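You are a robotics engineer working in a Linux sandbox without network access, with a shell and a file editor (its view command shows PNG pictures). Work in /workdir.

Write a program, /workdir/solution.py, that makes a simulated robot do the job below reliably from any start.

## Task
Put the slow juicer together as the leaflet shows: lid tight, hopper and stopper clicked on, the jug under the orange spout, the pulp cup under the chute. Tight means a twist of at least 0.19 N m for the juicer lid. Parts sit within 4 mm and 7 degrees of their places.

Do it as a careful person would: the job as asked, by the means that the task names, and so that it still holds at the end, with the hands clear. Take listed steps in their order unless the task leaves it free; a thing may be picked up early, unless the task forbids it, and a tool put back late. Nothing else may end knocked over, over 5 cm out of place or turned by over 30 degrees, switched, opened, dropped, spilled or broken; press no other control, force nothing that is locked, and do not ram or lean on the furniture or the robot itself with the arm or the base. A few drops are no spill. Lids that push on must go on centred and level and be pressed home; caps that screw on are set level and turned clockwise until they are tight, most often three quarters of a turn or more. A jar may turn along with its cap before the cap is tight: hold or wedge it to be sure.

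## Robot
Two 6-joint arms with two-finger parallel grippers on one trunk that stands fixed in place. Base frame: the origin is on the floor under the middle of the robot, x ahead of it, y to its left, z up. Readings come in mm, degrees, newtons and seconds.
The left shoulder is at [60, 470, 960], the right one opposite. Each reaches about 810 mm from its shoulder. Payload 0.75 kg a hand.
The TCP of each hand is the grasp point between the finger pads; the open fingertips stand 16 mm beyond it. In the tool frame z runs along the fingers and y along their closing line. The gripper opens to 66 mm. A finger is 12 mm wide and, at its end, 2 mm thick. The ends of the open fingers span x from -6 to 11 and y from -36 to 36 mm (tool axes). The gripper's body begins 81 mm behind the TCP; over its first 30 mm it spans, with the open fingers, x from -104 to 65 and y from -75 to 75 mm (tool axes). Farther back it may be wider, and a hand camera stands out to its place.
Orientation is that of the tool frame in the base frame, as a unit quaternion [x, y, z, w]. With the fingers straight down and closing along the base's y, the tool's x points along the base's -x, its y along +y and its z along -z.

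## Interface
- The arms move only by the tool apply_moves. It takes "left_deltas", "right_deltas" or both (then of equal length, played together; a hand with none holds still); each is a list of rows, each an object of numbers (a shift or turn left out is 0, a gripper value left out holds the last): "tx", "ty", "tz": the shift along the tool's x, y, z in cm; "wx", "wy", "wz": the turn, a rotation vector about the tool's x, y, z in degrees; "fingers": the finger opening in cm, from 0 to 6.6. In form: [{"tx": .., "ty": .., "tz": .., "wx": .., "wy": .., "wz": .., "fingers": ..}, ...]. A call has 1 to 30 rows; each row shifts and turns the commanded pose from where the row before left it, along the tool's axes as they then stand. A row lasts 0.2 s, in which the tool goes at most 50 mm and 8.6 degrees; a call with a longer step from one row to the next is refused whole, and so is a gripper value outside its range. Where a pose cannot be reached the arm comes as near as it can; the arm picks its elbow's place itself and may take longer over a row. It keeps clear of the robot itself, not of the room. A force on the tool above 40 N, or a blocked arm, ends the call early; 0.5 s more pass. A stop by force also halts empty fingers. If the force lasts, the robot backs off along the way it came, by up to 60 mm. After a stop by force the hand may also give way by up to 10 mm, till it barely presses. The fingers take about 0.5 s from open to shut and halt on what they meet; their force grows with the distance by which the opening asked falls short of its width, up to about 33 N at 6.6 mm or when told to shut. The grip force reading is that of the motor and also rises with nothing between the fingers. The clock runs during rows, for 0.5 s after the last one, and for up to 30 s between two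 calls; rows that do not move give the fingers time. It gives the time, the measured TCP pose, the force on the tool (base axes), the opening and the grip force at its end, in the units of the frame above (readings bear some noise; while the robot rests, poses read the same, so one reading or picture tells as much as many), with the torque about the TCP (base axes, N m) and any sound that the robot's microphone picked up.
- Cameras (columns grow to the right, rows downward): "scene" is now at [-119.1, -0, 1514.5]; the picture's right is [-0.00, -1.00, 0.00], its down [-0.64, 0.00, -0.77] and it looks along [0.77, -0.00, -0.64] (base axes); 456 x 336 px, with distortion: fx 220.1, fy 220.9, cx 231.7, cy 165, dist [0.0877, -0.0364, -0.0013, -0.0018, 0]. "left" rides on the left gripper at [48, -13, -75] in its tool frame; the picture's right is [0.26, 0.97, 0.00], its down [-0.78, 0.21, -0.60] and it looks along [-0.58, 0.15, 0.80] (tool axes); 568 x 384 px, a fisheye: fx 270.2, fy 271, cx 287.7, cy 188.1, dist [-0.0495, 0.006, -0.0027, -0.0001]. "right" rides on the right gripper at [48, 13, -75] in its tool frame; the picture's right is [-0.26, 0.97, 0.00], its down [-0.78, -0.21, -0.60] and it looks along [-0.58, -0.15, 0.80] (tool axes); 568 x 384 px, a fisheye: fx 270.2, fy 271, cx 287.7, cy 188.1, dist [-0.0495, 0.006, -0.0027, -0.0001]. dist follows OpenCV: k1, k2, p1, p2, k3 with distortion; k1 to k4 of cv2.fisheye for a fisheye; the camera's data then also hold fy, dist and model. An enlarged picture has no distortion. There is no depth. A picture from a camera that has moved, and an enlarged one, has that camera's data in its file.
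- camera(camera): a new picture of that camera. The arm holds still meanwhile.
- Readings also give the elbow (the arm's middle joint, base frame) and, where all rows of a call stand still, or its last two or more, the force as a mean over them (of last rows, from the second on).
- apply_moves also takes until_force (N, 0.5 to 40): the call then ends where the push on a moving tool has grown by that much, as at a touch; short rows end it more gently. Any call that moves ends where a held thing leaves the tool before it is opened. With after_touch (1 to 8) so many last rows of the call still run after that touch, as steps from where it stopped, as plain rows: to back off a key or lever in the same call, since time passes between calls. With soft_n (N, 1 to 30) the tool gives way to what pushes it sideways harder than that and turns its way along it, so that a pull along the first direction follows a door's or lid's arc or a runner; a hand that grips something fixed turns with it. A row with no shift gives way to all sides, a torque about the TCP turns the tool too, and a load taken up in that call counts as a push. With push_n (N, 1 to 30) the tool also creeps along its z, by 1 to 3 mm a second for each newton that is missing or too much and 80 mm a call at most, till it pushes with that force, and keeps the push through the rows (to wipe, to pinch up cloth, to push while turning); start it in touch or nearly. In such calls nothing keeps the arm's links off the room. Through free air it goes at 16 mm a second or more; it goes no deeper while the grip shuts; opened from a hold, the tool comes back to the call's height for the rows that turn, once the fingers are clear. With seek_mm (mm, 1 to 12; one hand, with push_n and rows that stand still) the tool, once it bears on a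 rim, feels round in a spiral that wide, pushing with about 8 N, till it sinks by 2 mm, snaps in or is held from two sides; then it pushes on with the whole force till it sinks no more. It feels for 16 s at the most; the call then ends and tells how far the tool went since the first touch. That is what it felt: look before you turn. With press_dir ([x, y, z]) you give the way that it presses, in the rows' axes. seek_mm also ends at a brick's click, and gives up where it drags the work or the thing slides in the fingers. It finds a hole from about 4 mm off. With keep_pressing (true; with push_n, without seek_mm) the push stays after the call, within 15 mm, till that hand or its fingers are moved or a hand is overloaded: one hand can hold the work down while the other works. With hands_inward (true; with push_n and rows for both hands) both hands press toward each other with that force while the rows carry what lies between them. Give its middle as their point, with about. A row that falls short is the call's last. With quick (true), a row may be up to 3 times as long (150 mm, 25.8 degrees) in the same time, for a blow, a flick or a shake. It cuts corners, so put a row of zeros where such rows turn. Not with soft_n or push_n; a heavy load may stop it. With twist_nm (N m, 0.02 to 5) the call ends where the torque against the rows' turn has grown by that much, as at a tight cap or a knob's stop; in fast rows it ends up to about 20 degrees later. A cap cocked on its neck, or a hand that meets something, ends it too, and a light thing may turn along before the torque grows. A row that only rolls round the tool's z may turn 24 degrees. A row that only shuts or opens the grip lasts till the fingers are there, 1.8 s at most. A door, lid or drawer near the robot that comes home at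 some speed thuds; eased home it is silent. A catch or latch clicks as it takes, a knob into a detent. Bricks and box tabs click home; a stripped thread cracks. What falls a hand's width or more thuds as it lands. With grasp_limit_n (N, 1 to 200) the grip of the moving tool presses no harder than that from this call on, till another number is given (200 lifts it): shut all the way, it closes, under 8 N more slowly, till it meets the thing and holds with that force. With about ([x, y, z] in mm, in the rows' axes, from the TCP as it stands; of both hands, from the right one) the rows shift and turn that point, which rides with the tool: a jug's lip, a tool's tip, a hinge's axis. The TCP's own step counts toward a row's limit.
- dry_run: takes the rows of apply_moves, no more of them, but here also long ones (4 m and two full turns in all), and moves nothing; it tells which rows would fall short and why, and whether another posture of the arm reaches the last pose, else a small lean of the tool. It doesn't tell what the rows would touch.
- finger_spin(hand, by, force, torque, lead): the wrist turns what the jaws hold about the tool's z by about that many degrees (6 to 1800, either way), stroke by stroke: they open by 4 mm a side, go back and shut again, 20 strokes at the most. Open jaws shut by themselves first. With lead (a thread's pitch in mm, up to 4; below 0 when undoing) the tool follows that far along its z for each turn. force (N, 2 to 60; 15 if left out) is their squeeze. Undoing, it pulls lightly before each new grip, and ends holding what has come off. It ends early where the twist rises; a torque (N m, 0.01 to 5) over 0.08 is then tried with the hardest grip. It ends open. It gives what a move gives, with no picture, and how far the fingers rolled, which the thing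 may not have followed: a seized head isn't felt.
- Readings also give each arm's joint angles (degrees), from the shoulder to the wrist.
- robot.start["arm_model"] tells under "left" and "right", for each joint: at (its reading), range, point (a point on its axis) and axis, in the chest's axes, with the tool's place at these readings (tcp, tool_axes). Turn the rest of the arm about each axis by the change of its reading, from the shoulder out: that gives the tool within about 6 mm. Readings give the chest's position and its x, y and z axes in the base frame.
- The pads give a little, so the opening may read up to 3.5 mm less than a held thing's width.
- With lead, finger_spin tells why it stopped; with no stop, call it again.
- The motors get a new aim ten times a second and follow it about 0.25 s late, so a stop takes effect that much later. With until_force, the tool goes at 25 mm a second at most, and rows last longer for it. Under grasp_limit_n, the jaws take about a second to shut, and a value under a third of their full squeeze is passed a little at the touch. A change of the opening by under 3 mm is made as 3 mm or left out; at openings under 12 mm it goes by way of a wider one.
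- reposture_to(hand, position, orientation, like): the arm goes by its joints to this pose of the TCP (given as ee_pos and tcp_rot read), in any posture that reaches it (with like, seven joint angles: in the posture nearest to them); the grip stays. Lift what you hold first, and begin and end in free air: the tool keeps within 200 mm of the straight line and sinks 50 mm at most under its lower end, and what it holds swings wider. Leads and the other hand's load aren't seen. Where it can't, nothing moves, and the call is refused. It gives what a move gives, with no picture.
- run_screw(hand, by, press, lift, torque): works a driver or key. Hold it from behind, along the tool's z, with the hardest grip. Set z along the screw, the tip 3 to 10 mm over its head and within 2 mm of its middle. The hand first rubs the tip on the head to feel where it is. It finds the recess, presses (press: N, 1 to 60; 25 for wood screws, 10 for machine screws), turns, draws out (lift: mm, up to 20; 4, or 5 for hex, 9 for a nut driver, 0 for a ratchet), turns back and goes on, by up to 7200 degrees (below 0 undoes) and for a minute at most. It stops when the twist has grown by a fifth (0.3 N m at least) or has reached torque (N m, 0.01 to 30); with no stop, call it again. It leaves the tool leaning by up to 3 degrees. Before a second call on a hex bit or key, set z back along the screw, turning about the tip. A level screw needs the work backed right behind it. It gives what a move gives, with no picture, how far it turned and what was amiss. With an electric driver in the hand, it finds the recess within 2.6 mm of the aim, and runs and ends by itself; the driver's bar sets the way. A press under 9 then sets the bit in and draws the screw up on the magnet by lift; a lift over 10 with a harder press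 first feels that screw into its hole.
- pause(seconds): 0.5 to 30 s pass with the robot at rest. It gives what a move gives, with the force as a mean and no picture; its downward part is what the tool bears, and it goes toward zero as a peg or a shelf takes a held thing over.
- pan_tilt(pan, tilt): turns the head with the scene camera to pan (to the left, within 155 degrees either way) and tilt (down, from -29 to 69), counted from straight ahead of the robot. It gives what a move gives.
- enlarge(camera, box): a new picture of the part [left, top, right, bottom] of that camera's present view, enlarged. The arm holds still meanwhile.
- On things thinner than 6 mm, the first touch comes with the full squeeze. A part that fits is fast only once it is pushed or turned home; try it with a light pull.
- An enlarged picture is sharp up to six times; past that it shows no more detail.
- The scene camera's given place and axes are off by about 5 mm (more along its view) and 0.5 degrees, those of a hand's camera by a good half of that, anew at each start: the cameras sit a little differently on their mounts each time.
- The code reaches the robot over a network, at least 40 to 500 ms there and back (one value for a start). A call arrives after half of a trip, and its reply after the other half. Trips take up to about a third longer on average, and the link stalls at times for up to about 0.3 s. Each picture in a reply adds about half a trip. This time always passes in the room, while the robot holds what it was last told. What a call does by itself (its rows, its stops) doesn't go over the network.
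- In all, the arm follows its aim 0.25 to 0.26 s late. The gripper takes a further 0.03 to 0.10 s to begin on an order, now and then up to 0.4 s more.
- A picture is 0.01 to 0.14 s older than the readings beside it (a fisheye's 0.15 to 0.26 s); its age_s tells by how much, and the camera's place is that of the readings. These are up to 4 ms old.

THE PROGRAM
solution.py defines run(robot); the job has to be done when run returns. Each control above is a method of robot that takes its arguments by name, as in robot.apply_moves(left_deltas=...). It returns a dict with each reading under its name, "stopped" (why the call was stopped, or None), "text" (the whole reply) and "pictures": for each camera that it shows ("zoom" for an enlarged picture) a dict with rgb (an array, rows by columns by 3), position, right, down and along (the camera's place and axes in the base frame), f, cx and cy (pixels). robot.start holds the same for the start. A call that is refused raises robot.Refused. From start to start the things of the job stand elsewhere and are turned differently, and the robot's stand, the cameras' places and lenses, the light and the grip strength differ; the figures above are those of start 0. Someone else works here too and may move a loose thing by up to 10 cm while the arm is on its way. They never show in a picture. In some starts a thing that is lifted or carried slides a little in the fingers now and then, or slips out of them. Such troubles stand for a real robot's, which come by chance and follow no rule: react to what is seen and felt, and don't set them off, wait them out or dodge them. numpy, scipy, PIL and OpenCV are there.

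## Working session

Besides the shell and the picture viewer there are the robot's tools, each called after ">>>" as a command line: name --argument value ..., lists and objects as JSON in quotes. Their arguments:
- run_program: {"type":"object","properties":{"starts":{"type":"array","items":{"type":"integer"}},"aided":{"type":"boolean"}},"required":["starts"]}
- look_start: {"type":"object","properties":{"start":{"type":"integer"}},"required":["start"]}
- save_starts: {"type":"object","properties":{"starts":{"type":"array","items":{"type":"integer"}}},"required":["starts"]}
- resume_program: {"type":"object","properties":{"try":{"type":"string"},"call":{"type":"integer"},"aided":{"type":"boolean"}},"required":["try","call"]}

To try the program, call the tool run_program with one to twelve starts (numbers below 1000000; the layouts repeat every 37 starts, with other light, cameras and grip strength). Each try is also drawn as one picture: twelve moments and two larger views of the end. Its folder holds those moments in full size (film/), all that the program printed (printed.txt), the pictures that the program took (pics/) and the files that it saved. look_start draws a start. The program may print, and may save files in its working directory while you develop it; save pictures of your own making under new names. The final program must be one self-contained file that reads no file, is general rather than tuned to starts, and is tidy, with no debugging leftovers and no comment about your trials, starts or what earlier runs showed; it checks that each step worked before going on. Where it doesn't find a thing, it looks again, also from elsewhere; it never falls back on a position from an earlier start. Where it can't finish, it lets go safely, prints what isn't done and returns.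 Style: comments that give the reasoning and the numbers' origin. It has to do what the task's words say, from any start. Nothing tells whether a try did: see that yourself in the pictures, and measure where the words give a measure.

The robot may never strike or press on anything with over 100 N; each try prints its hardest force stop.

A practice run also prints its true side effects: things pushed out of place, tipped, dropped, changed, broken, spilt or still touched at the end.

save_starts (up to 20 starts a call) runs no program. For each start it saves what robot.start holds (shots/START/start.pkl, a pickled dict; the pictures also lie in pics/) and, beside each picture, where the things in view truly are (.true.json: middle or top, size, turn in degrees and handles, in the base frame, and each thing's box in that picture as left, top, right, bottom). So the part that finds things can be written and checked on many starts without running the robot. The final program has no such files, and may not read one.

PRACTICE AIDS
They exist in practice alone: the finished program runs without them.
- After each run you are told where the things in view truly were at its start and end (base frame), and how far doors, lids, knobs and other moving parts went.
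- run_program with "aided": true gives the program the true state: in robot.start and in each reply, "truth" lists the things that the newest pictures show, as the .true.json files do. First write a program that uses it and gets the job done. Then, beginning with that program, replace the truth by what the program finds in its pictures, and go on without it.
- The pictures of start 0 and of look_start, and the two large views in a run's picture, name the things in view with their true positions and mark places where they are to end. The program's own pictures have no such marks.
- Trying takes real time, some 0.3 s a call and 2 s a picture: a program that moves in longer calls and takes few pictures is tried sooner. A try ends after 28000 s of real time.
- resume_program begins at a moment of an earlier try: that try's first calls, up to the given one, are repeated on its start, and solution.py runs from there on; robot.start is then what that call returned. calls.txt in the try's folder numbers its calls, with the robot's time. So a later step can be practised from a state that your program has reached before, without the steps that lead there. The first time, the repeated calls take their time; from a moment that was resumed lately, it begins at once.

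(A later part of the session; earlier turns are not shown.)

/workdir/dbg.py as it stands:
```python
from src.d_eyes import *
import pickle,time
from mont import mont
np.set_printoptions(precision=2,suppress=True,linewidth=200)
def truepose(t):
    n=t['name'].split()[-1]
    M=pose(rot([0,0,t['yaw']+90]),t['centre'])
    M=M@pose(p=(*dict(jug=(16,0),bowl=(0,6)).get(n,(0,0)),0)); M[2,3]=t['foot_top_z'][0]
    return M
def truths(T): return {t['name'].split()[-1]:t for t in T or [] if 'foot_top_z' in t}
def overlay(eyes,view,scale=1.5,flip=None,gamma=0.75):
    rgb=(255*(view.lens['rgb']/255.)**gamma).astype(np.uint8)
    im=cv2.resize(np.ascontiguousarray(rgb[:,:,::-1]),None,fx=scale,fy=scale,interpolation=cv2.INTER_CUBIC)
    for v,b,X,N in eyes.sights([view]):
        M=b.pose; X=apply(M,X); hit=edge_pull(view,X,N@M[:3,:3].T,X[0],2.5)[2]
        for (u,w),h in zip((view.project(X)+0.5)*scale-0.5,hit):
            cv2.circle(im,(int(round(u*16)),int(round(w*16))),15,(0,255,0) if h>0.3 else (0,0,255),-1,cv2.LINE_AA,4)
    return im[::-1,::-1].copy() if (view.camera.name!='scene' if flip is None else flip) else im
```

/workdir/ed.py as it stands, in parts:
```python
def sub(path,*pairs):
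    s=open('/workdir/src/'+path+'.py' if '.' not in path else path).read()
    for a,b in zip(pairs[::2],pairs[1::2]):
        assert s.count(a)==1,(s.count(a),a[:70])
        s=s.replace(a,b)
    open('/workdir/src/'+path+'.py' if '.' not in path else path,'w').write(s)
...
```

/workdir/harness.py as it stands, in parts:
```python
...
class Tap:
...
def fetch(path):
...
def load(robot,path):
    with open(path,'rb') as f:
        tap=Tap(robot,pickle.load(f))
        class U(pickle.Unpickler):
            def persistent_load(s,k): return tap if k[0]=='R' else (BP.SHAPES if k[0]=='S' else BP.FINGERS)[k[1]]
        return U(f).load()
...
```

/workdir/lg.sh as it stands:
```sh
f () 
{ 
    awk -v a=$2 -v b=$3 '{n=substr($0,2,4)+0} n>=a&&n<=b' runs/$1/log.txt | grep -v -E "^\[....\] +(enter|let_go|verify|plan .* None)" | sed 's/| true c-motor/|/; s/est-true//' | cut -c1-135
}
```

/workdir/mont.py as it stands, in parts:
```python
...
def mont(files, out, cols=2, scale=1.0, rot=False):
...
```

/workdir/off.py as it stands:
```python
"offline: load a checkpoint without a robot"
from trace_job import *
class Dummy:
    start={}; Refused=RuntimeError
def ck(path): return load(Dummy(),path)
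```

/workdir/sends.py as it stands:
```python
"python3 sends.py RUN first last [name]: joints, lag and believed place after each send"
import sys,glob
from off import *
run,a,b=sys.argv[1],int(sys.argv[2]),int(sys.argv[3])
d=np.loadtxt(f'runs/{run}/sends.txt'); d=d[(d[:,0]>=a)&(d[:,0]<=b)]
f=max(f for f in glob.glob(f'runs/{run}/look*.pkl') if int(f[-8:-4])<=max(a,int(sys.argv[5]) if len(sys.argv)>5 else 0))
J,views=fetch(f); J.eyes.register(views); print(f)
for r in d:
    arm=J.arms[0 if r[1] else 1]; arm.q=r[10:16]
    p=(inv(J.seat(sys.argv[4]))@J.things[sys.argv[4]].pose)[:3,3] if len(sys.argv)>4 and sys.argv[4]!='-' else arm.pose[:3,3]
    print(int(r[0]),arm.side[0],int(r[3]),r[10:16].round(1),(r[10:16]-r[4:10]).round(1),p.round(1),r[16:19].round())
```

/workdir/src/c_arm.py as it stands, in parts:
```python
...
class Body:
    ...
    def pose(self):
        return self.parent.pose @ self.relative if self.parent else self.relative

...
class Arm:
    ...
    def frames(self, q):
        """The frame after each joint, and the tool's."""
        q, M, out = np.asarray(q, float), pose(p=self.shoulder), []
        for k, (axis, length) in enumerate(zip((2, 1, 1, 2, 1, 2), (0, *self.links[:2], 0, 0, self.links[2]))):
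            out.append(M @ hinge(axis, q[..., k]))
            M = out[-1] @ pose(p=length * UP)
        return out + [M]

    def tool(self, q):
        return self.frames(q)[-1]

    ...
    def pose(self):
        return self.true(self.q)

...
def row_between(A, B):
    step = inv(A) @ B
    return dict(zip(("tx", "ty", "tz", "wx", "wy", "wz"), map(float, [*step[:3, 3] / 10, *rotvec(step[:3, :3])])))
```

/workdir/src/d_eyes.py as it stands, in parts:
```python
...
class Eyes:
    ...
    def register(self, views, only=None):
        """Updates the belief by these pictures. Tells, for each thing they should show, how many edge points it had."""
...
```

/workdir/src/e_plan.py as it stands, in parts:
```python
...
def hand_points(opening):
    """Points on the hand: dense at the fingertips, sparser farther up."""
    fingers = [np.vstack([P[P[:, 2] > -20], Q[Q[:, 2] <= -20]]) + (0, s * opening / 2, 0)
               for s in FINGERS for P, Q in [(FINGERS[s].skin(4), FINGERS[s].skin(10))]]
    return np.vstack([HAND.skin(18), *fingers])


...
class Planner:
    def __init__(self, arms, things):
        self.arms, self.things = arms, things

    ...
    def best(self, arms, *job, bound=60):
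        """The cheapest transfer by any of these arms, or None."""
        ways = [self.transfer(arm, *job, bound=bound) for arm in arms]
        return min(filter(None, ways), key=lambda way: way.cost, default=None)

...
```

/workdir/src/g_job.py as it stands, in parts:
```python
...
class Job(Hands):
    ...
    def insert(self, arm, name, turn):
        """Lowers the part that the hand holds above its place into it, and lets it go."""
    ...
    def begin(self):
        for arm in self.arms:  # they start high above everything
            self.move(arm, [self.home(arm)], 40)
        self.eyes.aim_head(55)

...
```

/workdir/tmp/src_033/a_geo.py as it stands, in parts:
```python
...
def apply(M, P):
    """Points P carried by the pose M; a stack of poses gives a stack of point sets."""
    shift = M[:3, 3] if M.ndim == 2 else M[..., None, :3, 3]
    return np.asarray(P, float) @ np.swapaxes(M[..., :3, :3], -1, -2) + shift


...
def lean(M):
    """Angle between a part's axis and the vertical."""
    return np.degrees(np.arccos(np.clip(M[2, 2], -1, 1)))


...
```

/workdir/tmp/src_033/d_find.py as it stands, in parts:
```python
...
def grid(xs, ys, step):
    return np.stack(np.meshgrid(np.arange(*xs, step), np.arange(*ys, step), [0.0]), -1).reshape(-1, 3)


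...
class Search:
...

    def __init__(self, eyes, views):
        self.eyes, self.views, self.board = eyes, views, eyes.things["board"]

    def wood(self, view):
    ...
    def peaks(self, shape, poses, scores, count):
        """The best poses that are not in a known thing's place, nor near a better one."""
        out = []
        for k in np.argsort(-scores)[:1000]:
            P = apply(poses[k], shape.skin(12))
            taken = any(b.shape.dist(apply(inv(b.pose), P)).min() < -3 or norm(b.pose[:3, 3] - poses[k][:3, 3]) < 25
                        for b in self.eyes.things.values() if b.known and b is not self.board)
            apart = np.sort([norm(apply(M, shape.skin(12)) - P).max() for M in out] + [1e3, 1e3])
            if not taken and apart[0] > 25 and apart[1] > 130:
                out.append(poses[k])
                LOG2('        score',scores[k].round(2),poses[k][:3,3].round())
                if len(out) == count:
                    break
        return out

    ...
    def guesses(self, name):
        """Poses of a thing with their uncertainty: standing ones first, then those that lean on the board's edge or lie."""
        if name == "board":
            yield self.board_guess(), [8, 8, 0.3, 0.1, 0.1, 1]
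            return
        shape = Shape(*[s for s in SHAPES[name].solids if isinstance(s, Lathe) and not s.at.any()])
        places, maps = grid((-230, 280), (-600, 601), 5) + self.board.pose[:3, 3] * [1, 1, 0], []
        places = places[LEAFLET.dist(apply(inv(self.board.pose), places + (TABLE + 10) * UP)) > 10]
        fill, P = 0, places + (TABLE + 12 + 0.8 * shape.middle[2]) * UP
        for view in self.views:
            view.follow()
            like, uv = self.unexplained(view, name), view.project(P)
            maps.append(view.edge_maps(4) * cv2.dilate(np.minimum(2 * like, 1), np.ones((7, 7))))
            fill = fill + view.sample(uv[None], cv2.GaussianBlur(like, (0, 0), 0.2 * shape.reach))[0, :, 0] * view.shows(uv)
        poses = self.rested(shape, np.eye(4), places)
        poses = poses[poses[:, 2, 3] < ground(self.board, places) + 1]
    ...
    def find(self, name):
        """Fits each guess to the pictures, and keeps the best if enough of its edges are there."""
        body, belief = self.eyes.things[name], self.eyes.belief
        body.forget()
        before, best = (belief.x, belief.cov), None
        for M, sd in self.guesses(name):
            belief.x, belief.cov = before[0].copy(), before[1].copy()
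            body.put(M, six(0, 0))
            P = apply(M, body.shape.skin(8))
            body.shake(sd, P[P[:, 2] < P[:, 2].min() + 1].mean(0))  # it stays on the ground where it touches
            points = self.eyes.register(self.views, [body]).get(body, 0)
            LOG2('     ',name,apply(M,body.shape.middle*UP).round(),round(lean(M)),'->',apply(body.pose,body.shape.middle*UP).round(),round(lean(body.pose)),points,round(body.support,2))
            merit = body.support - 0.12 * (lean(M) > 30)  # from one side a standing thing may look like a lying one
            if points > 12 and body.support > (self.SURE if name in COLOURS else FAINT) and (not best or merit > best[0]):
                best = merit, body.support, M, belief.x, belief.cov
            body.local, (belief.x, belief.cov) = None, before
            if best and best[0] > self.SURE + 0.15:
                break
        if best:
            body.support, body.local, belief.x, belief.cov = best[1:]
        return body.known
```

```bash
cd /workdir; python3 sends.py 036_start19 257 259 2>&1 | tail -4 | cut -c1-220; ls runs/036_start19/look02[0-5]*; cat harness.py | head -80
```

```text
runs/036_start19/look0256.pkl
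257 l 10 [-63.7  38.1 101.1  27.5  24.  104.5] [ 0.2  0.4 -0.6 -0.3  0.1  0.6] [302.3  95.4 784.5] [-0. -0.  0.]
258 l 3 [-63.9  38.3 101.1  29.1  23.5 102.5] [ 0.3 -1.4 -0.1  0.6  0.3 -0.4] [303.4  93.4 784.5] [-2.  4.  8.]
259 l 4 [-63.8  38.3 100.9  28.2  23.7 103.7] [ 0.1  0.5 -0.8 -0.5  0.3  0.6] [302.9  93.2 784.4] [-2.  7.  7.]
runs/036_start19/look0204.pkl
runs/036_start19/look0209.pkl
runs/036_start19/look0215.pkl
runs/036_start19/look0218.pkl
runs/036_start19/look0229.pkl
runs/036_start19/look0232.pkl
runs/036_start19/look0243.pkl
runs/036_start19/look0246.pkl
runs/036_start19/look0253.pkl
runs/036_start19/look0256.pkl
"""Practice only: call counting, checkpoints, overlays, truth."""
import sys, io, os
sys.path.insert(0,'/workdir')
from dbg import *
import src.b_parts as BP
KEYS={**{id(s):('S',n) for n,s in BP.SHAPES.items()},**{id(s):('F',n) for n,s in BP.FINGERS.items()}}
STD=('t:','chest','head','left joints','right joints')+tuple(h+'_'+k for h in('left','right') for k in('ee_pos','tcp_rot','wrist_force','mean force','torque','finger_gap','finger_force','joint angles','elbow'))
class Tap:
    def __init__(s,robot,n=0):
        s.robot,s.n,s.start,s.Refused=robot,n,robot.start,robot.Refused
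        s.truth=truths(robot.start.get('truth')); s.last=robot.start; s.verbose=False; s.log=[]
    def __getattr__(s,name):
        def call(**kw):
            s.n+=1; r=getattr(s.robot,name)(**kw)
            s.truth.update(truths(r.get('truth')))
            if 't' in r and 'left_ee_pos' in r: s.last=r
            extra=[l for l in r['text'].split('\n') if l and not l.startswith(STD+('stop',))]
            if name not in('camera','enlarge') and (extra or r['stopped']): LOG(f'   >> {name}',(r['stopped'] or '')[:75],extra)
            return r
        return call
def save(job,tag):
    class P(pickle.Pickler):
        def persistent_id(s,o):
            if o is job.robot: return ('R',0)
            return KEYS.get(id(o))
    with open(f'ck_{tag}.pkl','wb') as f: pickle.dump(job.robot.n,f); P(f).dump(job)
def keep(job,views):
    class P(pickle.Pickler):
        def persistent_id(s,o):
            if o is job.robot: return ('R',0)
            if isinstance(o,View): 
                return ('V',{**o.lens,'rgb':np.uint8(np.round(o.lens['rgb']))},o.pose,o.on_camera,o.camera.name if o.camera else None) if o in views else ('V',{**o.lens,'rgb':np.zeros_like(o.lens['rgb'][...,:1],shape=(1,1,3)),'size':o.size},o.pose,o.on_camera,o.camera.name if o.camera else None)
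            return KEYS.get(id(o))
    with open(f'look{job.robot.n:04d}.pkl','wb') as f: P(f).dump((job,views,job.robot.truth))
def fetch(path):
    made=[]
    class U(pickle.Unpickler):
        def persistent_load(s,k):
            if k[0]=='V':
                v=View(k[1]); v.pose,v.on_camera=k[2],k[3]; v.size=k[1].get('size',v.size); made.append((v,k[4])); return v
            return None if k[0]=='R' else (BP.SHAPES if k[0]=='S' else BP.FINGERS)[k[1]]
    job,views,truth=U(open(path,'rb')).load()
    cams={'scene':job.eyes.head,**{a.side:a.camera for a in job.arms}}
    for v,c in made: v.camera=cams.get(c)
    class R: pass
    job.robot=R(); job.robot.truth=truth
    return job,views
def load(robot,path):
    with open(path,'rb') as f:
        tap=Tap(robot,pickle.load(f))
        class U(pickle.Unpickler):
            def persistent_load(s,k): return tap if k[0]=='R' else (BP.SHAPES if k[0]=='S' else BP.FINGERS)[k[1]]
        return U(f).load()
def spy(job):
    "save an overlay of every registration"
    import src.d_eyes as DE
    if hasattr(DE.Eyes,'plain'): return
    DE.Eyes.plain=DE.Eyes.register
    def register(self,views,only=None):
        if only: return self.plain(views,only)
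        if os.environ.get('KEEP','1')=='1': keep(job,views)
        out=self.plain(views)
        return out
    DE.Eyes.register=register
def from_truth(job):
    T=job.robot.truth
    for n,b in job.things.items():
        if n in T: b.put(truepose(T[n]),[.7,.7,.2,.1,.1,.5] if n in('motor','board') else [2,2,.3,.3,.3,2])
def err(job,n):
    b=job.things[n]; t=job.robot.truth.get(n)
    if t is None: return ''
    M=b.pose; c=apply(M,b.shape.middle*[0,0,1]+{'jug':(-16,0,0),'bowl':(0,-6,0)}.get(n,(0,0,0)))
    return f'{n}: est-true {(c-t["centre"]).round(1)} lean {lean(M):.1f}/{t["tilt"]} yaw {yaw(M):.1f}/{wrap(t["yaw"]+90):.0f} foot {M[2,3]:.1f}/{t["foot_top_z"][0]} sup {b.support:.2f}'
def state(a): return f'gap {a.opening} grip {a.reply[a.side+"_finger_force"]} F {a.force} q {a.q.round(1)}'

def watch_runs():
    "log every arm.run for the friction statistics"
    import src.c_arm as CA
    if hasattr(CA.Arm,'plain'): return
    CA.Arm.plain=CA.Arm.run
```

```bash
cd /workdir; cat > solution.py <<'E'
import os, sys
os.environ['OMP_NUM_THREADS']=os.environ['OPENBLAS_NUM_THREADS']='1'
sys.path.insert(0,'/workdir')
from trace_job import *
def run(robot):
    J=G.Job(Tap(robot)); Z.STATE.update(file='log.txt',n=lambda:J.robot.n)
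    J.begin()
    arm=J.arms[0]; rng=np.random.default_rng(1); out=[]
    while len(out)<700:
        q=rng.uniform([-100,-20,50,-90,10,-160],[-35,75,150,90,110,160])
        H=arm.tool(q); p=H[:3,3]
        if not(150<p[0]<480 and -150<p[1]<330 and 760<p[2]<1150) or lean(H)<80: continue
        q0=q.copy(); q0[0]=-25
        if arm.tool(q0)[0,3]<p[0]: continue
        qs=list(np.linspace(arm.aim,q0,5))+list(np.linspace(q0,q,9))[1:]
        P=arm.tool(np.array(qs))
        try: r=robot.dry_run(left_deltas=[row_between(A,B) for A,B in zip(P,P[1:])])
        except robot.Refused as e: continue
        out.append((np.array(qs),r['text']))
    pickle.dump(out,open('dry.pkl','wb'))
    for o in out[:4]: print(o[1][:300])
E
```

```text
(no output)
```

>>> run_program --starts '[0]' --aided true

```text
start 0: the program ran to its end; ended at 86 s after 704 calls; force stops 0; side effects: none; picture: runs/037_start0/film.png
truly, at the start (base frame, mm): juice jug middle [424.0, -383.0, 803.0], turned -24.0 degrees; froth sieve middle [438.0, -194.0, 772.0], turned 168.0 degrees; pulp cup middle [479.0, 232.0, 807.0], turned 95.0 degrees; juicer bowl middle [604.0, -31.0, 796.0], turned -90.0 degrees; wiper cage middle [604.0, 165.0, 788.0], turned -90.0 degrees; juicer strainer middle [674.0, 332.0, 791.0], turned 53.0 degrees; juicer auger middle [520.0, 403.0, 782.0], turned -9.0 degrees; juicer pusher middle [430.0, 403.0, 795.0], turned 2.0 degrees; spout stopper middle [406.0, 227.0, 771.0], turned -106.0 degrees; juicer lid middle [590.0, -257.0, 794.0], turned -166.0 degrees; juicer hopper middle [642.0, -411.0, 782.0], turned -13.0 degrees; juicer motor middle [421.0, -30.0, 838.0], turned -90.0 degrees; long bamboo board middle [506.0, -30.0, 751.0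], turned -90.0 degrees
truly, at the end (base frame, mm): juice jug middle [424.0, -383.0, 803.0], turned -24.0 degrees; froth sieve middle [438.0, -194.0, 772.0], turned 168.0 degrees; pulp cup middle [479.0, 232.0, 807.0], turned 95.0 degrees; juicer bowl middle [604.0, -31.0, 796.0], turned -90.0 degrees; wiper cage middle [604.0, 165.0, 788.0], turned -90.0 degrees; juicer strainer middle [674.0, 332.0, 791.0], turned 53.0 degrees; juicer auger middle [520.0, 403.0, 782.0], turned -9.0 degrees; juicer pusher middle [430.0, 403.0, 795.0], turned 2.0 degrees; spout stopper middle [406.0, 227.0, 771.0], turned -106.0 degrees; juicer lid middle [590.0, -257.0, 794.0], turned -166.0 degrees; juicer hopper middle [642.0, -411.0, 782.0], turned -13.0 degrees
every row is in reach
every row is in reach
every row is in reach
every row is in reach
```

```bash
cd /workdir; cat > tmp/tr.py <<'E'
from off import *
import re,collections,glob
J=ck(sorted(glob.glob('runs/036_start0/ck_*'))[0]); arm=J.arms[0]
out=pickle.load(open('runs/037_start0/dry.pkl','rb'))
print(collections.Counter(re.sub(r'[\d.]+','',t)[:70] for _,t in out).most_common(6))
bad=[];good=[]
for qs,t in out:
    m=re.search(r"row (\d+)[^;]*robot's body",t)
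    if 'every row' in t: good+=list(qs[5:])
    elif m: bad.append(qs[int(m.group(1))]); good+=list(qs[5:int(m.group(1))])
bad=np.array(bad);good=np.array(good); print(len(bad),len(good))
print([t for _,t in out if 'body' in t][:2])
pickle.dump((bad,good),open('tmp/trunk.pkl','wb'))
def pts(q):
    fr=arm.frames(q); return fr[-1][:,:3,3],fr[4][:,:3,3],fr[2][:,:3,3]
for a in zip(*[p.round() for p in pts(bad[:25])]): print(*a)
E
PYTHONPATH=. python3 tmp/tr.py
```

```text
Traceback (most recent call last):
  File "/workdir/tmp/tr.py", line 1, in <module>
    from off import *
  File "/workdir/off.py", line 2, in <module>
    from trace_job import *
  File "/workdir/trace_job.py", line 3, in <module>
    from harness import *
  File "/workdir/harness.py", line 4, in <module>
    from dbg import *
  File "/workdir/dbg.py", line 1, in <module>
    from src.d_eyes import *
  File "/workdir/src/d_eyes.py", line 1, in <module>
    from src.c_arm import *
  File "/workdir/src/c_arm.py", line 1, in <module>
    from src.b_parts import *
  File "/workdir/src/b_parts.py", line 1, in <module>
    from src.a_geo import *
  File "/workdir/src/a_geo.py", line 5, in <module>
    import cv2
ModuleNotFoundError: No module named 'cv2'
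```

```bash
cd /workdir; echo $PYTHONPATH; cat > py <<'E'
#!/bin/bash
OMP_NUM_THREADS=1 OPENBLAS_NUM_THREADS=1 PYTHONPATH=/workdir:$PYTHONPATH exec python3 "$@"
E
chmod +x py; ./py tmp/tr.py
```

```text
[('every row is in reach', 616), ("left hand would fall short: row  (row : the arm would meet the robot's", 27), ('left hand would fall short: row ,  (row : the arm would meet the robot', 20), ('left hand would fall short: row , ,  (row : the arm would meet the rob', 14), ('left hand would fall short: row , , ,  (row : the arm would meet the r', 11), ('left hand would fall short: row , , , , ,  (row : the arm would meet t', 5)]
84 5368
["left hand would fall short: row 12 (row 12: the arm would meet the robot's body; short by 30.0 mm and 4.0 degrees; no clear posture reaches the last pose from here; it does with the tool turned by [-1.0, 15.0, 3.0] degrees about the base axes)", "left hand would fall short: row 10, 11, 12 (row 10: the arm would meet the robot's body; short by 9.0 mm and 2.0 degrees; no clear posture reaches the last pose from here)"]
[165.  82. 862.] [  36.   38. 1008.] [  49.  273. 1194.]
[197. 199. 832.] [257. 337. 964.] [ 161.  402. 1240.]
[263. -28. 841.] [ 92.   0. 940.] [  77.  223. 1140.]
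[283. 247. 771.] [234.  56. 803.] [ 172.  203. 1057.]
[340. 164. 792.] [182.  41. 795.] [ 140.  190. 1052.]
[259. 508. 832.] [232. 390. 990.] [ 113.  445. 1260.]
[169. 261. 872.] [ 11. 183. 966.] [  35.  326. 1229.]
[179. 102. 834.] [ 114.  144. 1018.] [  81.  345. 1238.]
[322.  53. 819.] [181. 108. 949.] [ 124.  278. 1189.]
[211. 215. 828.] [ 201.  310. 1004.] [  98.  427. 1260.]
[265. 588. 859.] [212. 399. 895.] [ 239.  387. 1193.]
[248. 292. 818.] [149. 250. 987.] [  95.  382. 1251.]
[269. 201. 811.] [172.  32. 856.] [ 128.  205. 1097.]
[235. -95. 767.] [177. -13. 940.] [ 121.  218. 1122.]
[229. 368. 799.] [257. 173. 834.] [ 205.  252. 1118.]
[246. 528. 769.] [245. 384. 907.] [ 224.  394. 1206.]
[258. 371. 825.] [292. 180. 872.] [ 212.  279. 1144.]
[294. 243. 775.] [237.  95. 897.] [ 164.  249. 1144.]
[209. 138. 828.] [318. 223. 972.] [ 187.  349. 1210.]
[230. 240. 804.] [178. 260. 996.] [ 102.  394. 1253.]
[332. 156. 851.] [178.  29. 845.] [ 132.  201. 1087.]
[241. 254. 776.] [187. 215. 964.] [ 124.  340. 1229.]
[277. 393. 799.] [206. 207. 816.] [ 188.  239. 1114.]
[310. 435. 764.] [178. 315. 855.] [ 204.  281. 1152.]
[183. 204. 763.] [369. 145. 805.] [ 259.  260. 1059.]
```

```bash
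cd /workdir; cat > tmp/tr2.py <<'E'
from off import *
import glob
from scipy.optimize import differential_evolution as de
J=ck(sorted(glob.glob('runs/036_start0/ck_*'))[0]); arm=J.arms[0]
bad,good=pickle.load(open('tmp/trunk.pkl','rb'))
bad=np.vstack([bad,[-63.8,38.3,100.9,28.2,23.7,103.7]])
def pts(q):
    fr=arm.frames(q); H=fr[-1]
    return H[:,:3,3],apply(H,[[0,0,-97.]])[:,0],fr[4][:,:3,3],(fr[4][:,:3,3]+fr[2][:,:3,3])/2
B,Gd=pts(bad),pts(good)
import matplotlib
E
sed -i '$d' tmp/tr2.py; cat >> tmp/tr2.py <<'E'
img=np.full((2*420,4*420,3),255,np.uint8)
for k in range(4):
  for r,(i,j,oi,oj) in enumerate(((0,2,-50,700),(0,1,-50,-200))):
    s=0.7 if r==0 else 0.5
    for P,c,rad in((Gd[k],(0,160,0),1),(B[k],(0,0,255),3)):
        for p in P: cv2.circle(img,(int(k*420+(p[i]-oi)*0.7),int(r*420+419-(p[j]-oj)*s)),rad,c,-1)
    for x in range(0,500,100): cv2.putText(img,str(x),(int(k*420+(x-oi)*.7),r*420+415),0,.35,0)
    for y in range(oj+100,oj+800,100):
        if (y-oj)*s<410: cv2.putText(img,str(y),(k*420,int(r*420+419-(y-oj)*s)),0,.35,0)
cv2.imwrite('tmp/m.png',img)
E
./py tmp/tr2.py
```

```text
(no output)
```

View /workdir/tmp/m.png

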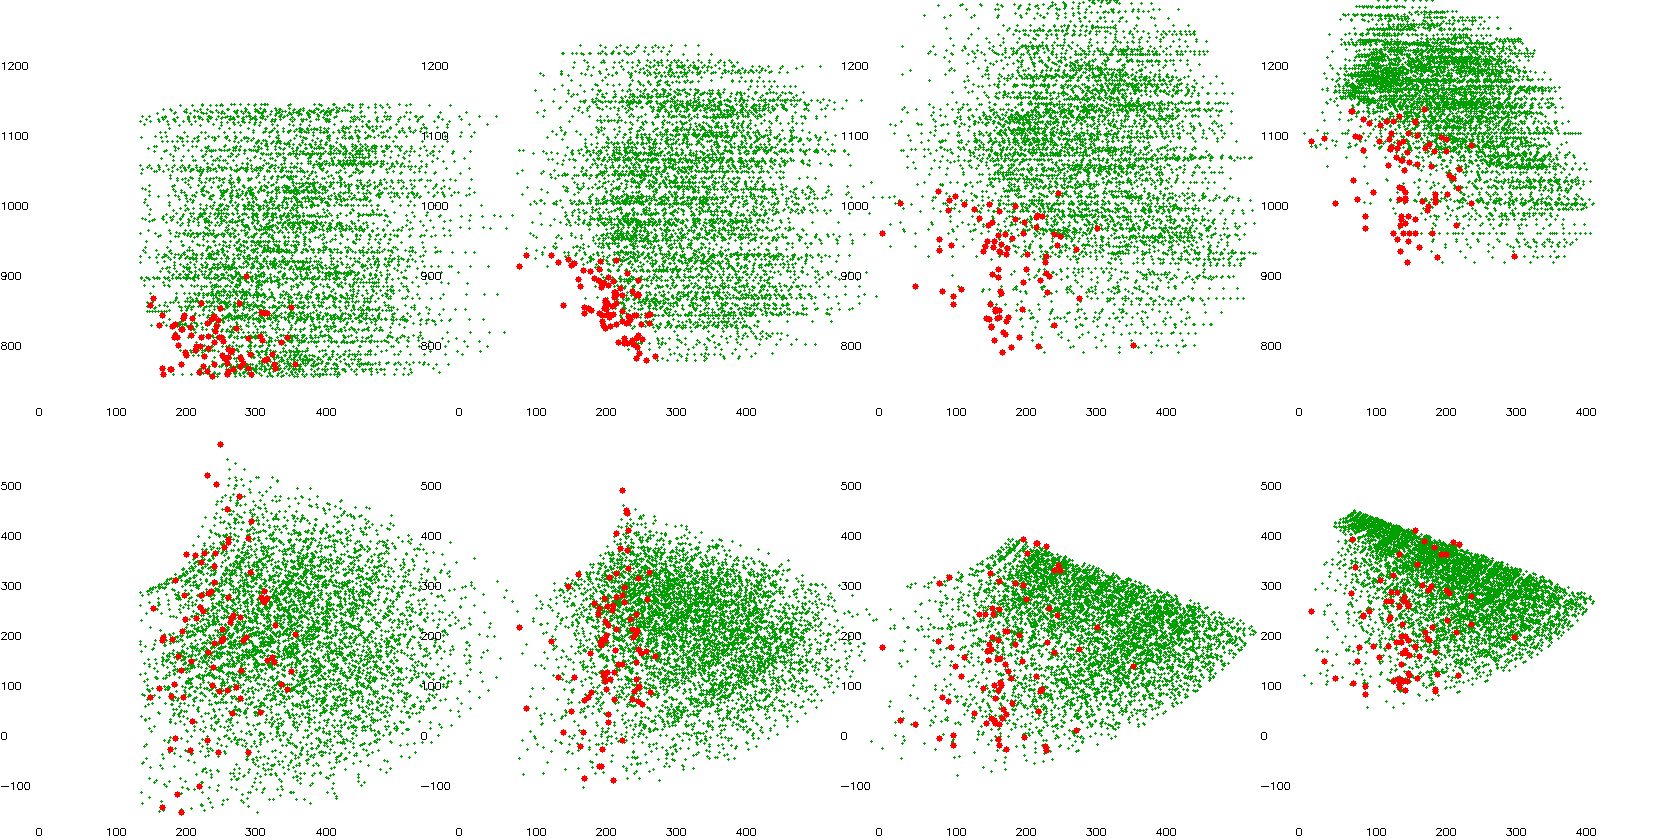

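```bash
cd /workdir; cat > tmp/tr3.py <<'E'
from off import *
import glob
J=ck(sorted(glob.glob('runs/036_start0/ck_*'))[0]); arm=J.arms[0]
bad,good=pickle.load(open('tmp/trunk.pkl','rb'))
bad=np.vstack([bad,[-63.8,38.3,100.9,28.2,23.7,103.7]])
P=hand_points(66)[::3]
def pts(q):
    fr=arm.frames(q); return apply(fr[-1],P),apply(fr[2],np.linspace(0,arm.links[1],8)[:,None]*UP)
B,Gd=pts(bad),pts(good)
def d(S,X,Z):
    f=lambda p:np.hypot(np.maximum(p[...,0]-X,0),np.maximum(p[...,2]-Z,0))+np.minimum(np.maximum(p[...,0]-X,p[...,2]-Z),0)
    return np.minimum(f(S[0]).min(1),f(S[1]).min(1)-45)
res=[]
for X in range(40,200,15):
  for Z in range(740,900,15):
    b,g=d(B,X,Z),d(Gd,X,Z); t=np.sort(b)[-3]
    res.append(((g<t).sum(),X,Z,np.sort(b)[-5:].round(),b[-1].round()))
for r in sorted(res,key=lambda r:r[0])[:6]: print(r)
X,Z=sorted(res,key=lambda r:r[0])[0][1:3]; b=d(B,X,Z)
for k in np.argsort(-b)[:4]: print(bad[k].round(),arm.tool(bad[k])[:3,3].round(),b[k])
E
./py tmp/tr3.py
```

```text
(np.int64(78), 175, 830, array([ 6.,  8.,  9., 10., 40.]), np.float64(-3.0))
(np.int64(80), 145, 785, array([52., 53., 55., 55., 86.]), np.float64(49.0))
(np.int64(80), 160, 815, array([23., 26., 26., 27., 55.]), np.float64(17.0))
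(np.int64(80), 175, 845, array([-2., -1.,  1.,  6., 25.]), np.float64(-3.0))
(np.int64(82), 130, 755, array([ 85.,  85.,  85.,  87., 118.]), np.float64(83.0))
(np.int64(82), 190, 845, array([-9., -9., -7., -5., 25.]), np.float64(-18.0))
[-25.  11. 143.  52.  49. 115.] [259. 508. 832.] 40.3253876037727
[-72.  31. 114.  78.  23. 144.] [263.  95. 816.] 9.862914139652844
[ -25.   11.  143.  -11.   20. -142.] [241. 371. 790.] 8.547805551253244
[-80.  32. 122.  88.  77. -10.] [302. 203. 903.] 8.223067556248452
```

```bash
cd /workdir; cat ed.py; cat see.py; ./py see.py 036_start19 215
```

```text
def sub(path,*pairs):
    s=open('/workdir/src/'+path+'.py' if '.' not in path else path).read()
    for a,b in zip(pairs[::2],pairs[1::2]):
        assert s.count(a)==1,(s.count(a),a[:70])
        s=s.replace(a,b)
    open('/workdir/src/'+path+'.py' if '.' not in path else path,'w').write(s)
def redo(path,name,new):
    "replace the def of this name (method or function)"
    import re
    p='/workdir/src/'+path+'.py'; s=open(p).read()
    m=re.search(r'^( *)def '+name+r'\(',s,re.M); ind=m.group(1)
    e=re.compile(r'^(?: {0,%d})\S'%len(ind),re.M).search(s,s.index('\n',m.start())+1)
    end=e.start() if e else len(s); tail=s[m.start():end]; blank=tail[len(tail.rstrip('\n')):]
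    s=s[:m.start()]+(new.strip('\n')+blank if new.strip() else '')+s[end:]
    open(p,'w').write(s)
"python3 see.py RUN call [pre]: overlay of a kept look -> tmp/m.jpg"
import sys,glob
from off import *
run=sys.argv[1]; ims=[]
for n in sys.argv[2].split(','):
    f=min(glob.glob(f'runs/{run}/look*.pkl'),key=lambda f:abs(int(f[-8:-4])-int(n)))
    J,views=fetch(f)
    if len(sys.argv)<4: seen=J.eyes.register(views); print(f,{b.name:(k,round(float(b.support),2)) for b,k in seen.items()})
    ims+=[overlay(J.eyes,v,min(1.0,900/v.size[0])) for v in views]
mont(ims,'tmp/m.jpg',min(len(ims),3))
runs/036_start19/look0215.pkl {'finger': (134, 0.98), 'board': (118, 0.75), 'stopper': (121, 0.43), 'cage': (623, 0.9), 'strainer': (274, 0.87), 'cup': (31, 0.95), 'bowl': (31, 0.95), 'auger': (54, 0.85)}
```

View /workdir/tmp/m.jpg

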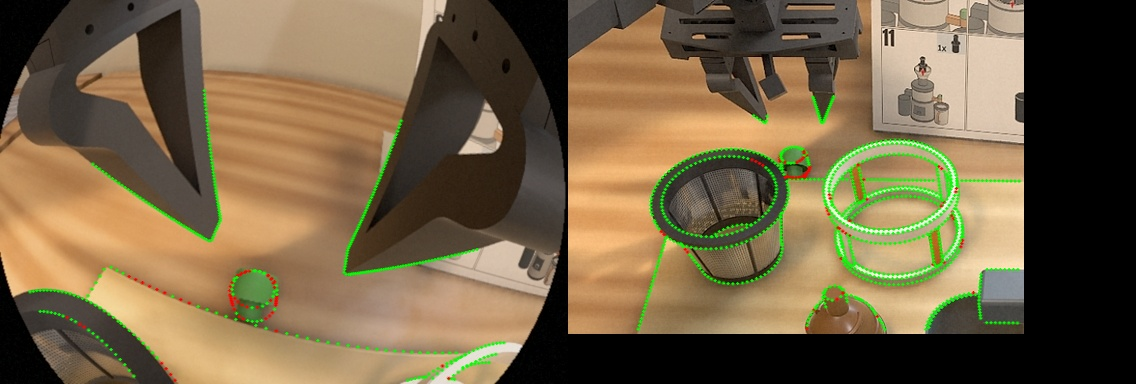

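```bash
cd /workdir; cp -r src tmp/src_036; cat > tmp/e1.py <<'E'
from ed import *
sub('d_find',
'''    def __init__(self, eyes, views):
        self.eyes, self.views, self.board = eyes, views, eyes.things["board"]
''','''    def __init__(self, eyes, views, around=None):
        """A search all over the table, or a finer one close round a point."""
        self.eyes, self.views, self.board, self.fine = eyes, views, eyes.things["board"], around is not None
        self.around = around if self.fine else self.board.pose[:3, 3] if self.board.known else None
''',
'''            if not taken and apart[0] > 25 and apart[1] > 130:''',
'''            if not taken and (apart[0] > 10 if self.fine else apart[0] > 25 and apart[1] > 130):''',
'''        places, maps = grid((-230, 280), (-600, 601), 5) + self.board.pose[:3, 3] * [1, 1, 0], []
''','''        places, maps = grid((-20, 21), (-20, 21), 2) if self.fine else grid((-230, 280), (-600, 601), 5), []
        places += self.around * [1, 1, 0]
''',
'''            if best and best[0] > self.SURE + 0.15:''','''            if best and best[0] > self.SURE + (0.3 if self.fine else 0.15):''')
E
./py tmp/e1.py; cat > tmp/t1.py <<'E'
from off import *
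import sys
Z.STATE['verbose']=2
DF.LOG2=lambda *a:print(*a)
for f in sys.argv[1:]:
    J,views=fetch(f); J.eyes.register(views); b=J.things['stopper']; t=time.process_time()
    print(err(J,'stopper'))
    print(DF.Search(J.eyes,views,apply(b.pose,b.shape.middle)).find('stopper'),b.known and err(J,'stopper'),time.process_time()-t)
    if b.known: mont([overlay(J.eyes,v,min(1.0,900/v.size[0])) for v in views],'tmp/m.jpg',2)
E
./py tmp/t1.py runs/036_start19/look0279.pkl runs/036_start19/look0229.pkl runs/036_start19/look0215.pkl | grep -v score | cut -c1-150
```

```text
stopper: est-true [-2.6  6.2  1.8] lean 0.0/90 yaw 150.1/151 foot 756.8/752.0 sup 0.39
      stopper [356. 301. 771.] 0 -> [358. 301. 771.] 0 135 0.4
      stopper [366. 299. 769.] 90 -> [366. 301. 768.] 91 134 0.89
      stopper [370. 301. 768.] 59 -> [371. 300. 767.] 56 131 0.48
      stopper [356. 305. 769.] 90 -> [357. 306. 768.] 87 98 0.6
      stopper [366. 303. 771.] 0 -> [359. 301. 771.] 0 135 0.42
      stopper [360. 291. 771.] 0 -> [358. 300. 771.] 0 135 0.42
True stopper: est-true [ 5.4  5.8 -0.7] lean 91.5/90 yaw 9.0/151 foot 768.6/752.0 sup 0.89 2.135608945
stopper: est-true [-6.9  4.3  1.8] lean 0.1/90 yaw -0.0/1 foot 744.8/740.0 sup 0.15
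      stopper [653. 267. 759.] 0 -> [653. 268. 759.] 0 130 0.5
      stopper [653. 269. 757.] 90 -> [653. 269. 756.] 89 103 0.94
True stopper: est-true [ 3.1  1.9 -0.7] lean 89.5/90 yaw -0.8/1 foot 756.2/740.0 sup 0.94 1.5972218419999997
stopper: est-true [1.  0.3 2.9] lean 0.0/63 yaw -0.0/-63 foot 744.9/738.0 sup 0.43
      stopper [645. 271. 759.] 0 -> [644. 271. 759.] 0 125 0.48
      stopper [647. 273. 756.] 59 -> [647. 273. 755.] 64 93 0.91
      stopper [643. 271. 761.] 90 -> [644. 272. 759.] 90 94 0.69
      stopper [657. 275. 756.] 59 -> [660. 275. 756.] 58 124 0.46
      stopper [629. 265. 771.] 0 -> [637. 269. 771.] 0 137 0.31
      stopper [655. 273. 759.] 0 -> [645. 271. 759.] 0 125 0.49
True stopper: est-true [ 4.7  2.2 -0.5] lean 64.3/63 yaw 1.6/-63 foot 749.4/738.0 sup 0.91 2.2583200009999995
```

```bash
cd /workdir; . ./lg.sh; for s in 4 5 7; do f 036_start$s 0 2000 | awk '/== FIT cage/{p=1} /== FIT strainer/{p=0} p' | cut -c1-135; grep "  cage: " runs/036_start$s/log.txt | tail -1 | cut -c1-120; done | grep -v lowered | head -70
```

```text
[ 438] == FIT cage t 975.5 cpu 268 01:06:51
[ 438]   plan cage left cost 0.8 turn 180 pad [-37. -37.  58.] lean 40
[ 438] pick left cage [-34. -41.  67.] 
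[ 442]     look cage cage:  [ 4.3 16.4  0.8] lean 0.2/0 yaw -169.5/0 foot 757.8/757.0 sup 0.80
[ 445]     look cage cage:  [ 4.3 16.4  0.7] lean 0.2/0 yaw -169.2/0 foot 757.7/757.0 sup 0.77
[ 447]    held gap 2.1 grip 29.8 F [ 3.3 -1.5 -0.6] q [-20.2  63.7  49.5 -18.6  30.4  30.3]
[ 450]    look cage cage:  [ 3.7 16.1  1. ] lean 0.3/0 yaw -171.0/-2 foot 798.0/797.0 sup 0.76
[ 451] insert left cage 180 
[ 454]    look cage off [ 0.1 -0.3 94. ] lean 0.5 yaw -179 sup 0.63/0.73 | [-1.  0.] foot 984.0 tilt 0
[ 458]     look cage off [ 1.1 -1.4 82.2] lean 0.4 yaw -180 sup 0.65/0.76 | [ 0. -1.] foot 971.0 tilt 1
[ 467]     look cage off [-1.  -0.8 80.9] lean 0.4 yaw 179 sup 0.64/0.75 | [-2. -1.] foot 970.0 tilt 1
[ 475]     look cage off [ 0.9 -1.1 82.4] lean 0.6 yaw -180 sup 0.65/0.76 | [ 0. -1.] foot 971.0 tilt 1
[ 496]     GONE [('hopper', 0.23)]
[ 497]     refind hopper True
[ 497]    look cage off [-0.6 -1.1 21.4] lean 0.4 yaw -180 sup 0.65/0.78 | [-1. -1.] foot 913.0 tilt 1
[ 502]     look cage off [-0.3 -1.  -0.3] lean 0.1 yaw -180 sup 0.67/0.74 | [-1. -1.] foot 890.0 tilt 0
[ 930]    cage: est-true [ 6.  14.4  0.8] lean 0.1/0 yaw 179.9/-12 foot 890.8/890.0 sup 0.43
[ 457] == FIT cage t 801.2 cpu 246 01:04:32
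[ 457]   plan cage left cost 0.1 turn -180 pad [ -0. -53.  58.] lean 20
[ 457] pick left cage [  2. -53.  68.] 
[ 461]     look cage cage:  [-0.1  4.5  0.2] lean 0.1/0 yaw 179.7/0 foot 757.2/757.0 sup 0.86
[ 464]     look cage cage:  [-0.1  4.5  0.2] lean 0.1/0 yaw 179.7/0 foot 757.2/757.0 sup 0.85
[ 468]    held gap 3.4 grip 32.4 F [-0.1 -0.6  0.8] q [-16.5  57.7  53.9   7.   47.1 -23.9]
[ 471]    look cage cage:  [-0.5  4.3  0.5] lean 1.0/1 yaw 177.3/-3 foot 792.5/791.0 sup 0.83
[ 472] insert left cage -180 
[ 475]    look cage off [-0.4  2.9 96. ] lean 1.2 yaw -180 sup 0.83/0.81 | [-1.  3.] foot 985.0 tilt 1
[ 479]     look cage off [ 0.5  2.6 75.8] lean 0.2 yaw -180 sup 0.82/0.81 | [0. 3.] foot 965.0 tilt 0
[ 484]     look cage off [-0.4  0.4 78.3] lean 0.1 yaw -179 sup 0.82/0.81 | [-1.  1.] foot 968.0 tilt 0
[ 488]     look cage off [-0.1  0.1 78.5] lean 0.2 yaw -179 sup 0.82/0.81 | [0. 0.] foot 968.0 tilt 0
[ 502]    look cage off [-0.1  0.8 21.8] lean 0.1 yaw 180 sup 0.73/0.81 | [0. 1.] foot 912.0 tilt 0
[ 507]     look cage off [ 0.6  0.5 -0.3] lean 0.1 yaw 179 sup 0.74/0.80 | [0. 1.] foot 890.0 tilt 0
[ 949]    cage: est-true [-1.6  3.9  0.7] lean 0.2/0 yaw 179.5/-1 foot 890.7/890.0 sup 0.49
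[ 352] == FIT cage t 799.5 cpu 217 01:03:45
[ 352]   plan cage left cost 0.1 turn 180 pad [-14. -51.  58.] lean 20
[ 352] pick left cage [-12. -51.  68.] 
[ 356]     look cage cage:  [1.9 5.1 0.1] lean 0.2/0 yaw -179.7/0 foot 757.1/757.0 sup 0.87
[ 359]     look cage cage:  [ 2.   5.2 -0. ] lean 0.2/0 yaw -179.7/0 foot 757.0/757.0 sup 0.86
[ 362]    held gap 2.0 grip 33.0 F [ 7.3 -1.9  0.6] q [-14.7  50.8  66.7  -2.3  41.1  -2.8]
[ 365]    look cage cage:  [2.7 4.7 0. ] lean 1.2/1 yaw 177.0/-3 foot 792.0/791.0 sup 0.85
[ 366] insert left cage 180 
[ 369]    look cage off [  2.5   1.5 100.8] lean 0.9 yaw 180 sup 0.83/0.82 | [2. 1.] foot 990.0 tilt 1
[ 373]     look cage off [ 2.2 -0.4 77.2] lean 0.3 yaw -180 sup 0.82/0.84 | [2. 0.] foot 967.0 tilt 0
[ 378]     look cage off [-0.1  0.2 77.3] lean 0.5 yaw 179 sup 0.81/0.83 | [0. 0.] foot 966.0 tilt 1
[ 386]     look cage off [ 0.1 -0.6 78.1] lean 0.1 yaw -180 sup 0.81/0.83 | [0. 0.] foot 968.0 tilt 0
[ 403]    look cage off [ 0.8  0.1 21.3] lean 0.3 yaw -180 sup 0.77/0.83 | [0. 0.] foot 911.0 tilt 0
[ 408]     look cage off [ 1.1 -0.3 -0.3] lean 0.1 yaw -180 sup 0.81/0.81 | [1. 0.] foot 890.0 tilt 0
[ 813]    cage: est-true [3.4 3.4 0.4] lean 0.3/0 yaw -178.7/1 foot 890.4/890.0 sup 0.64
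```

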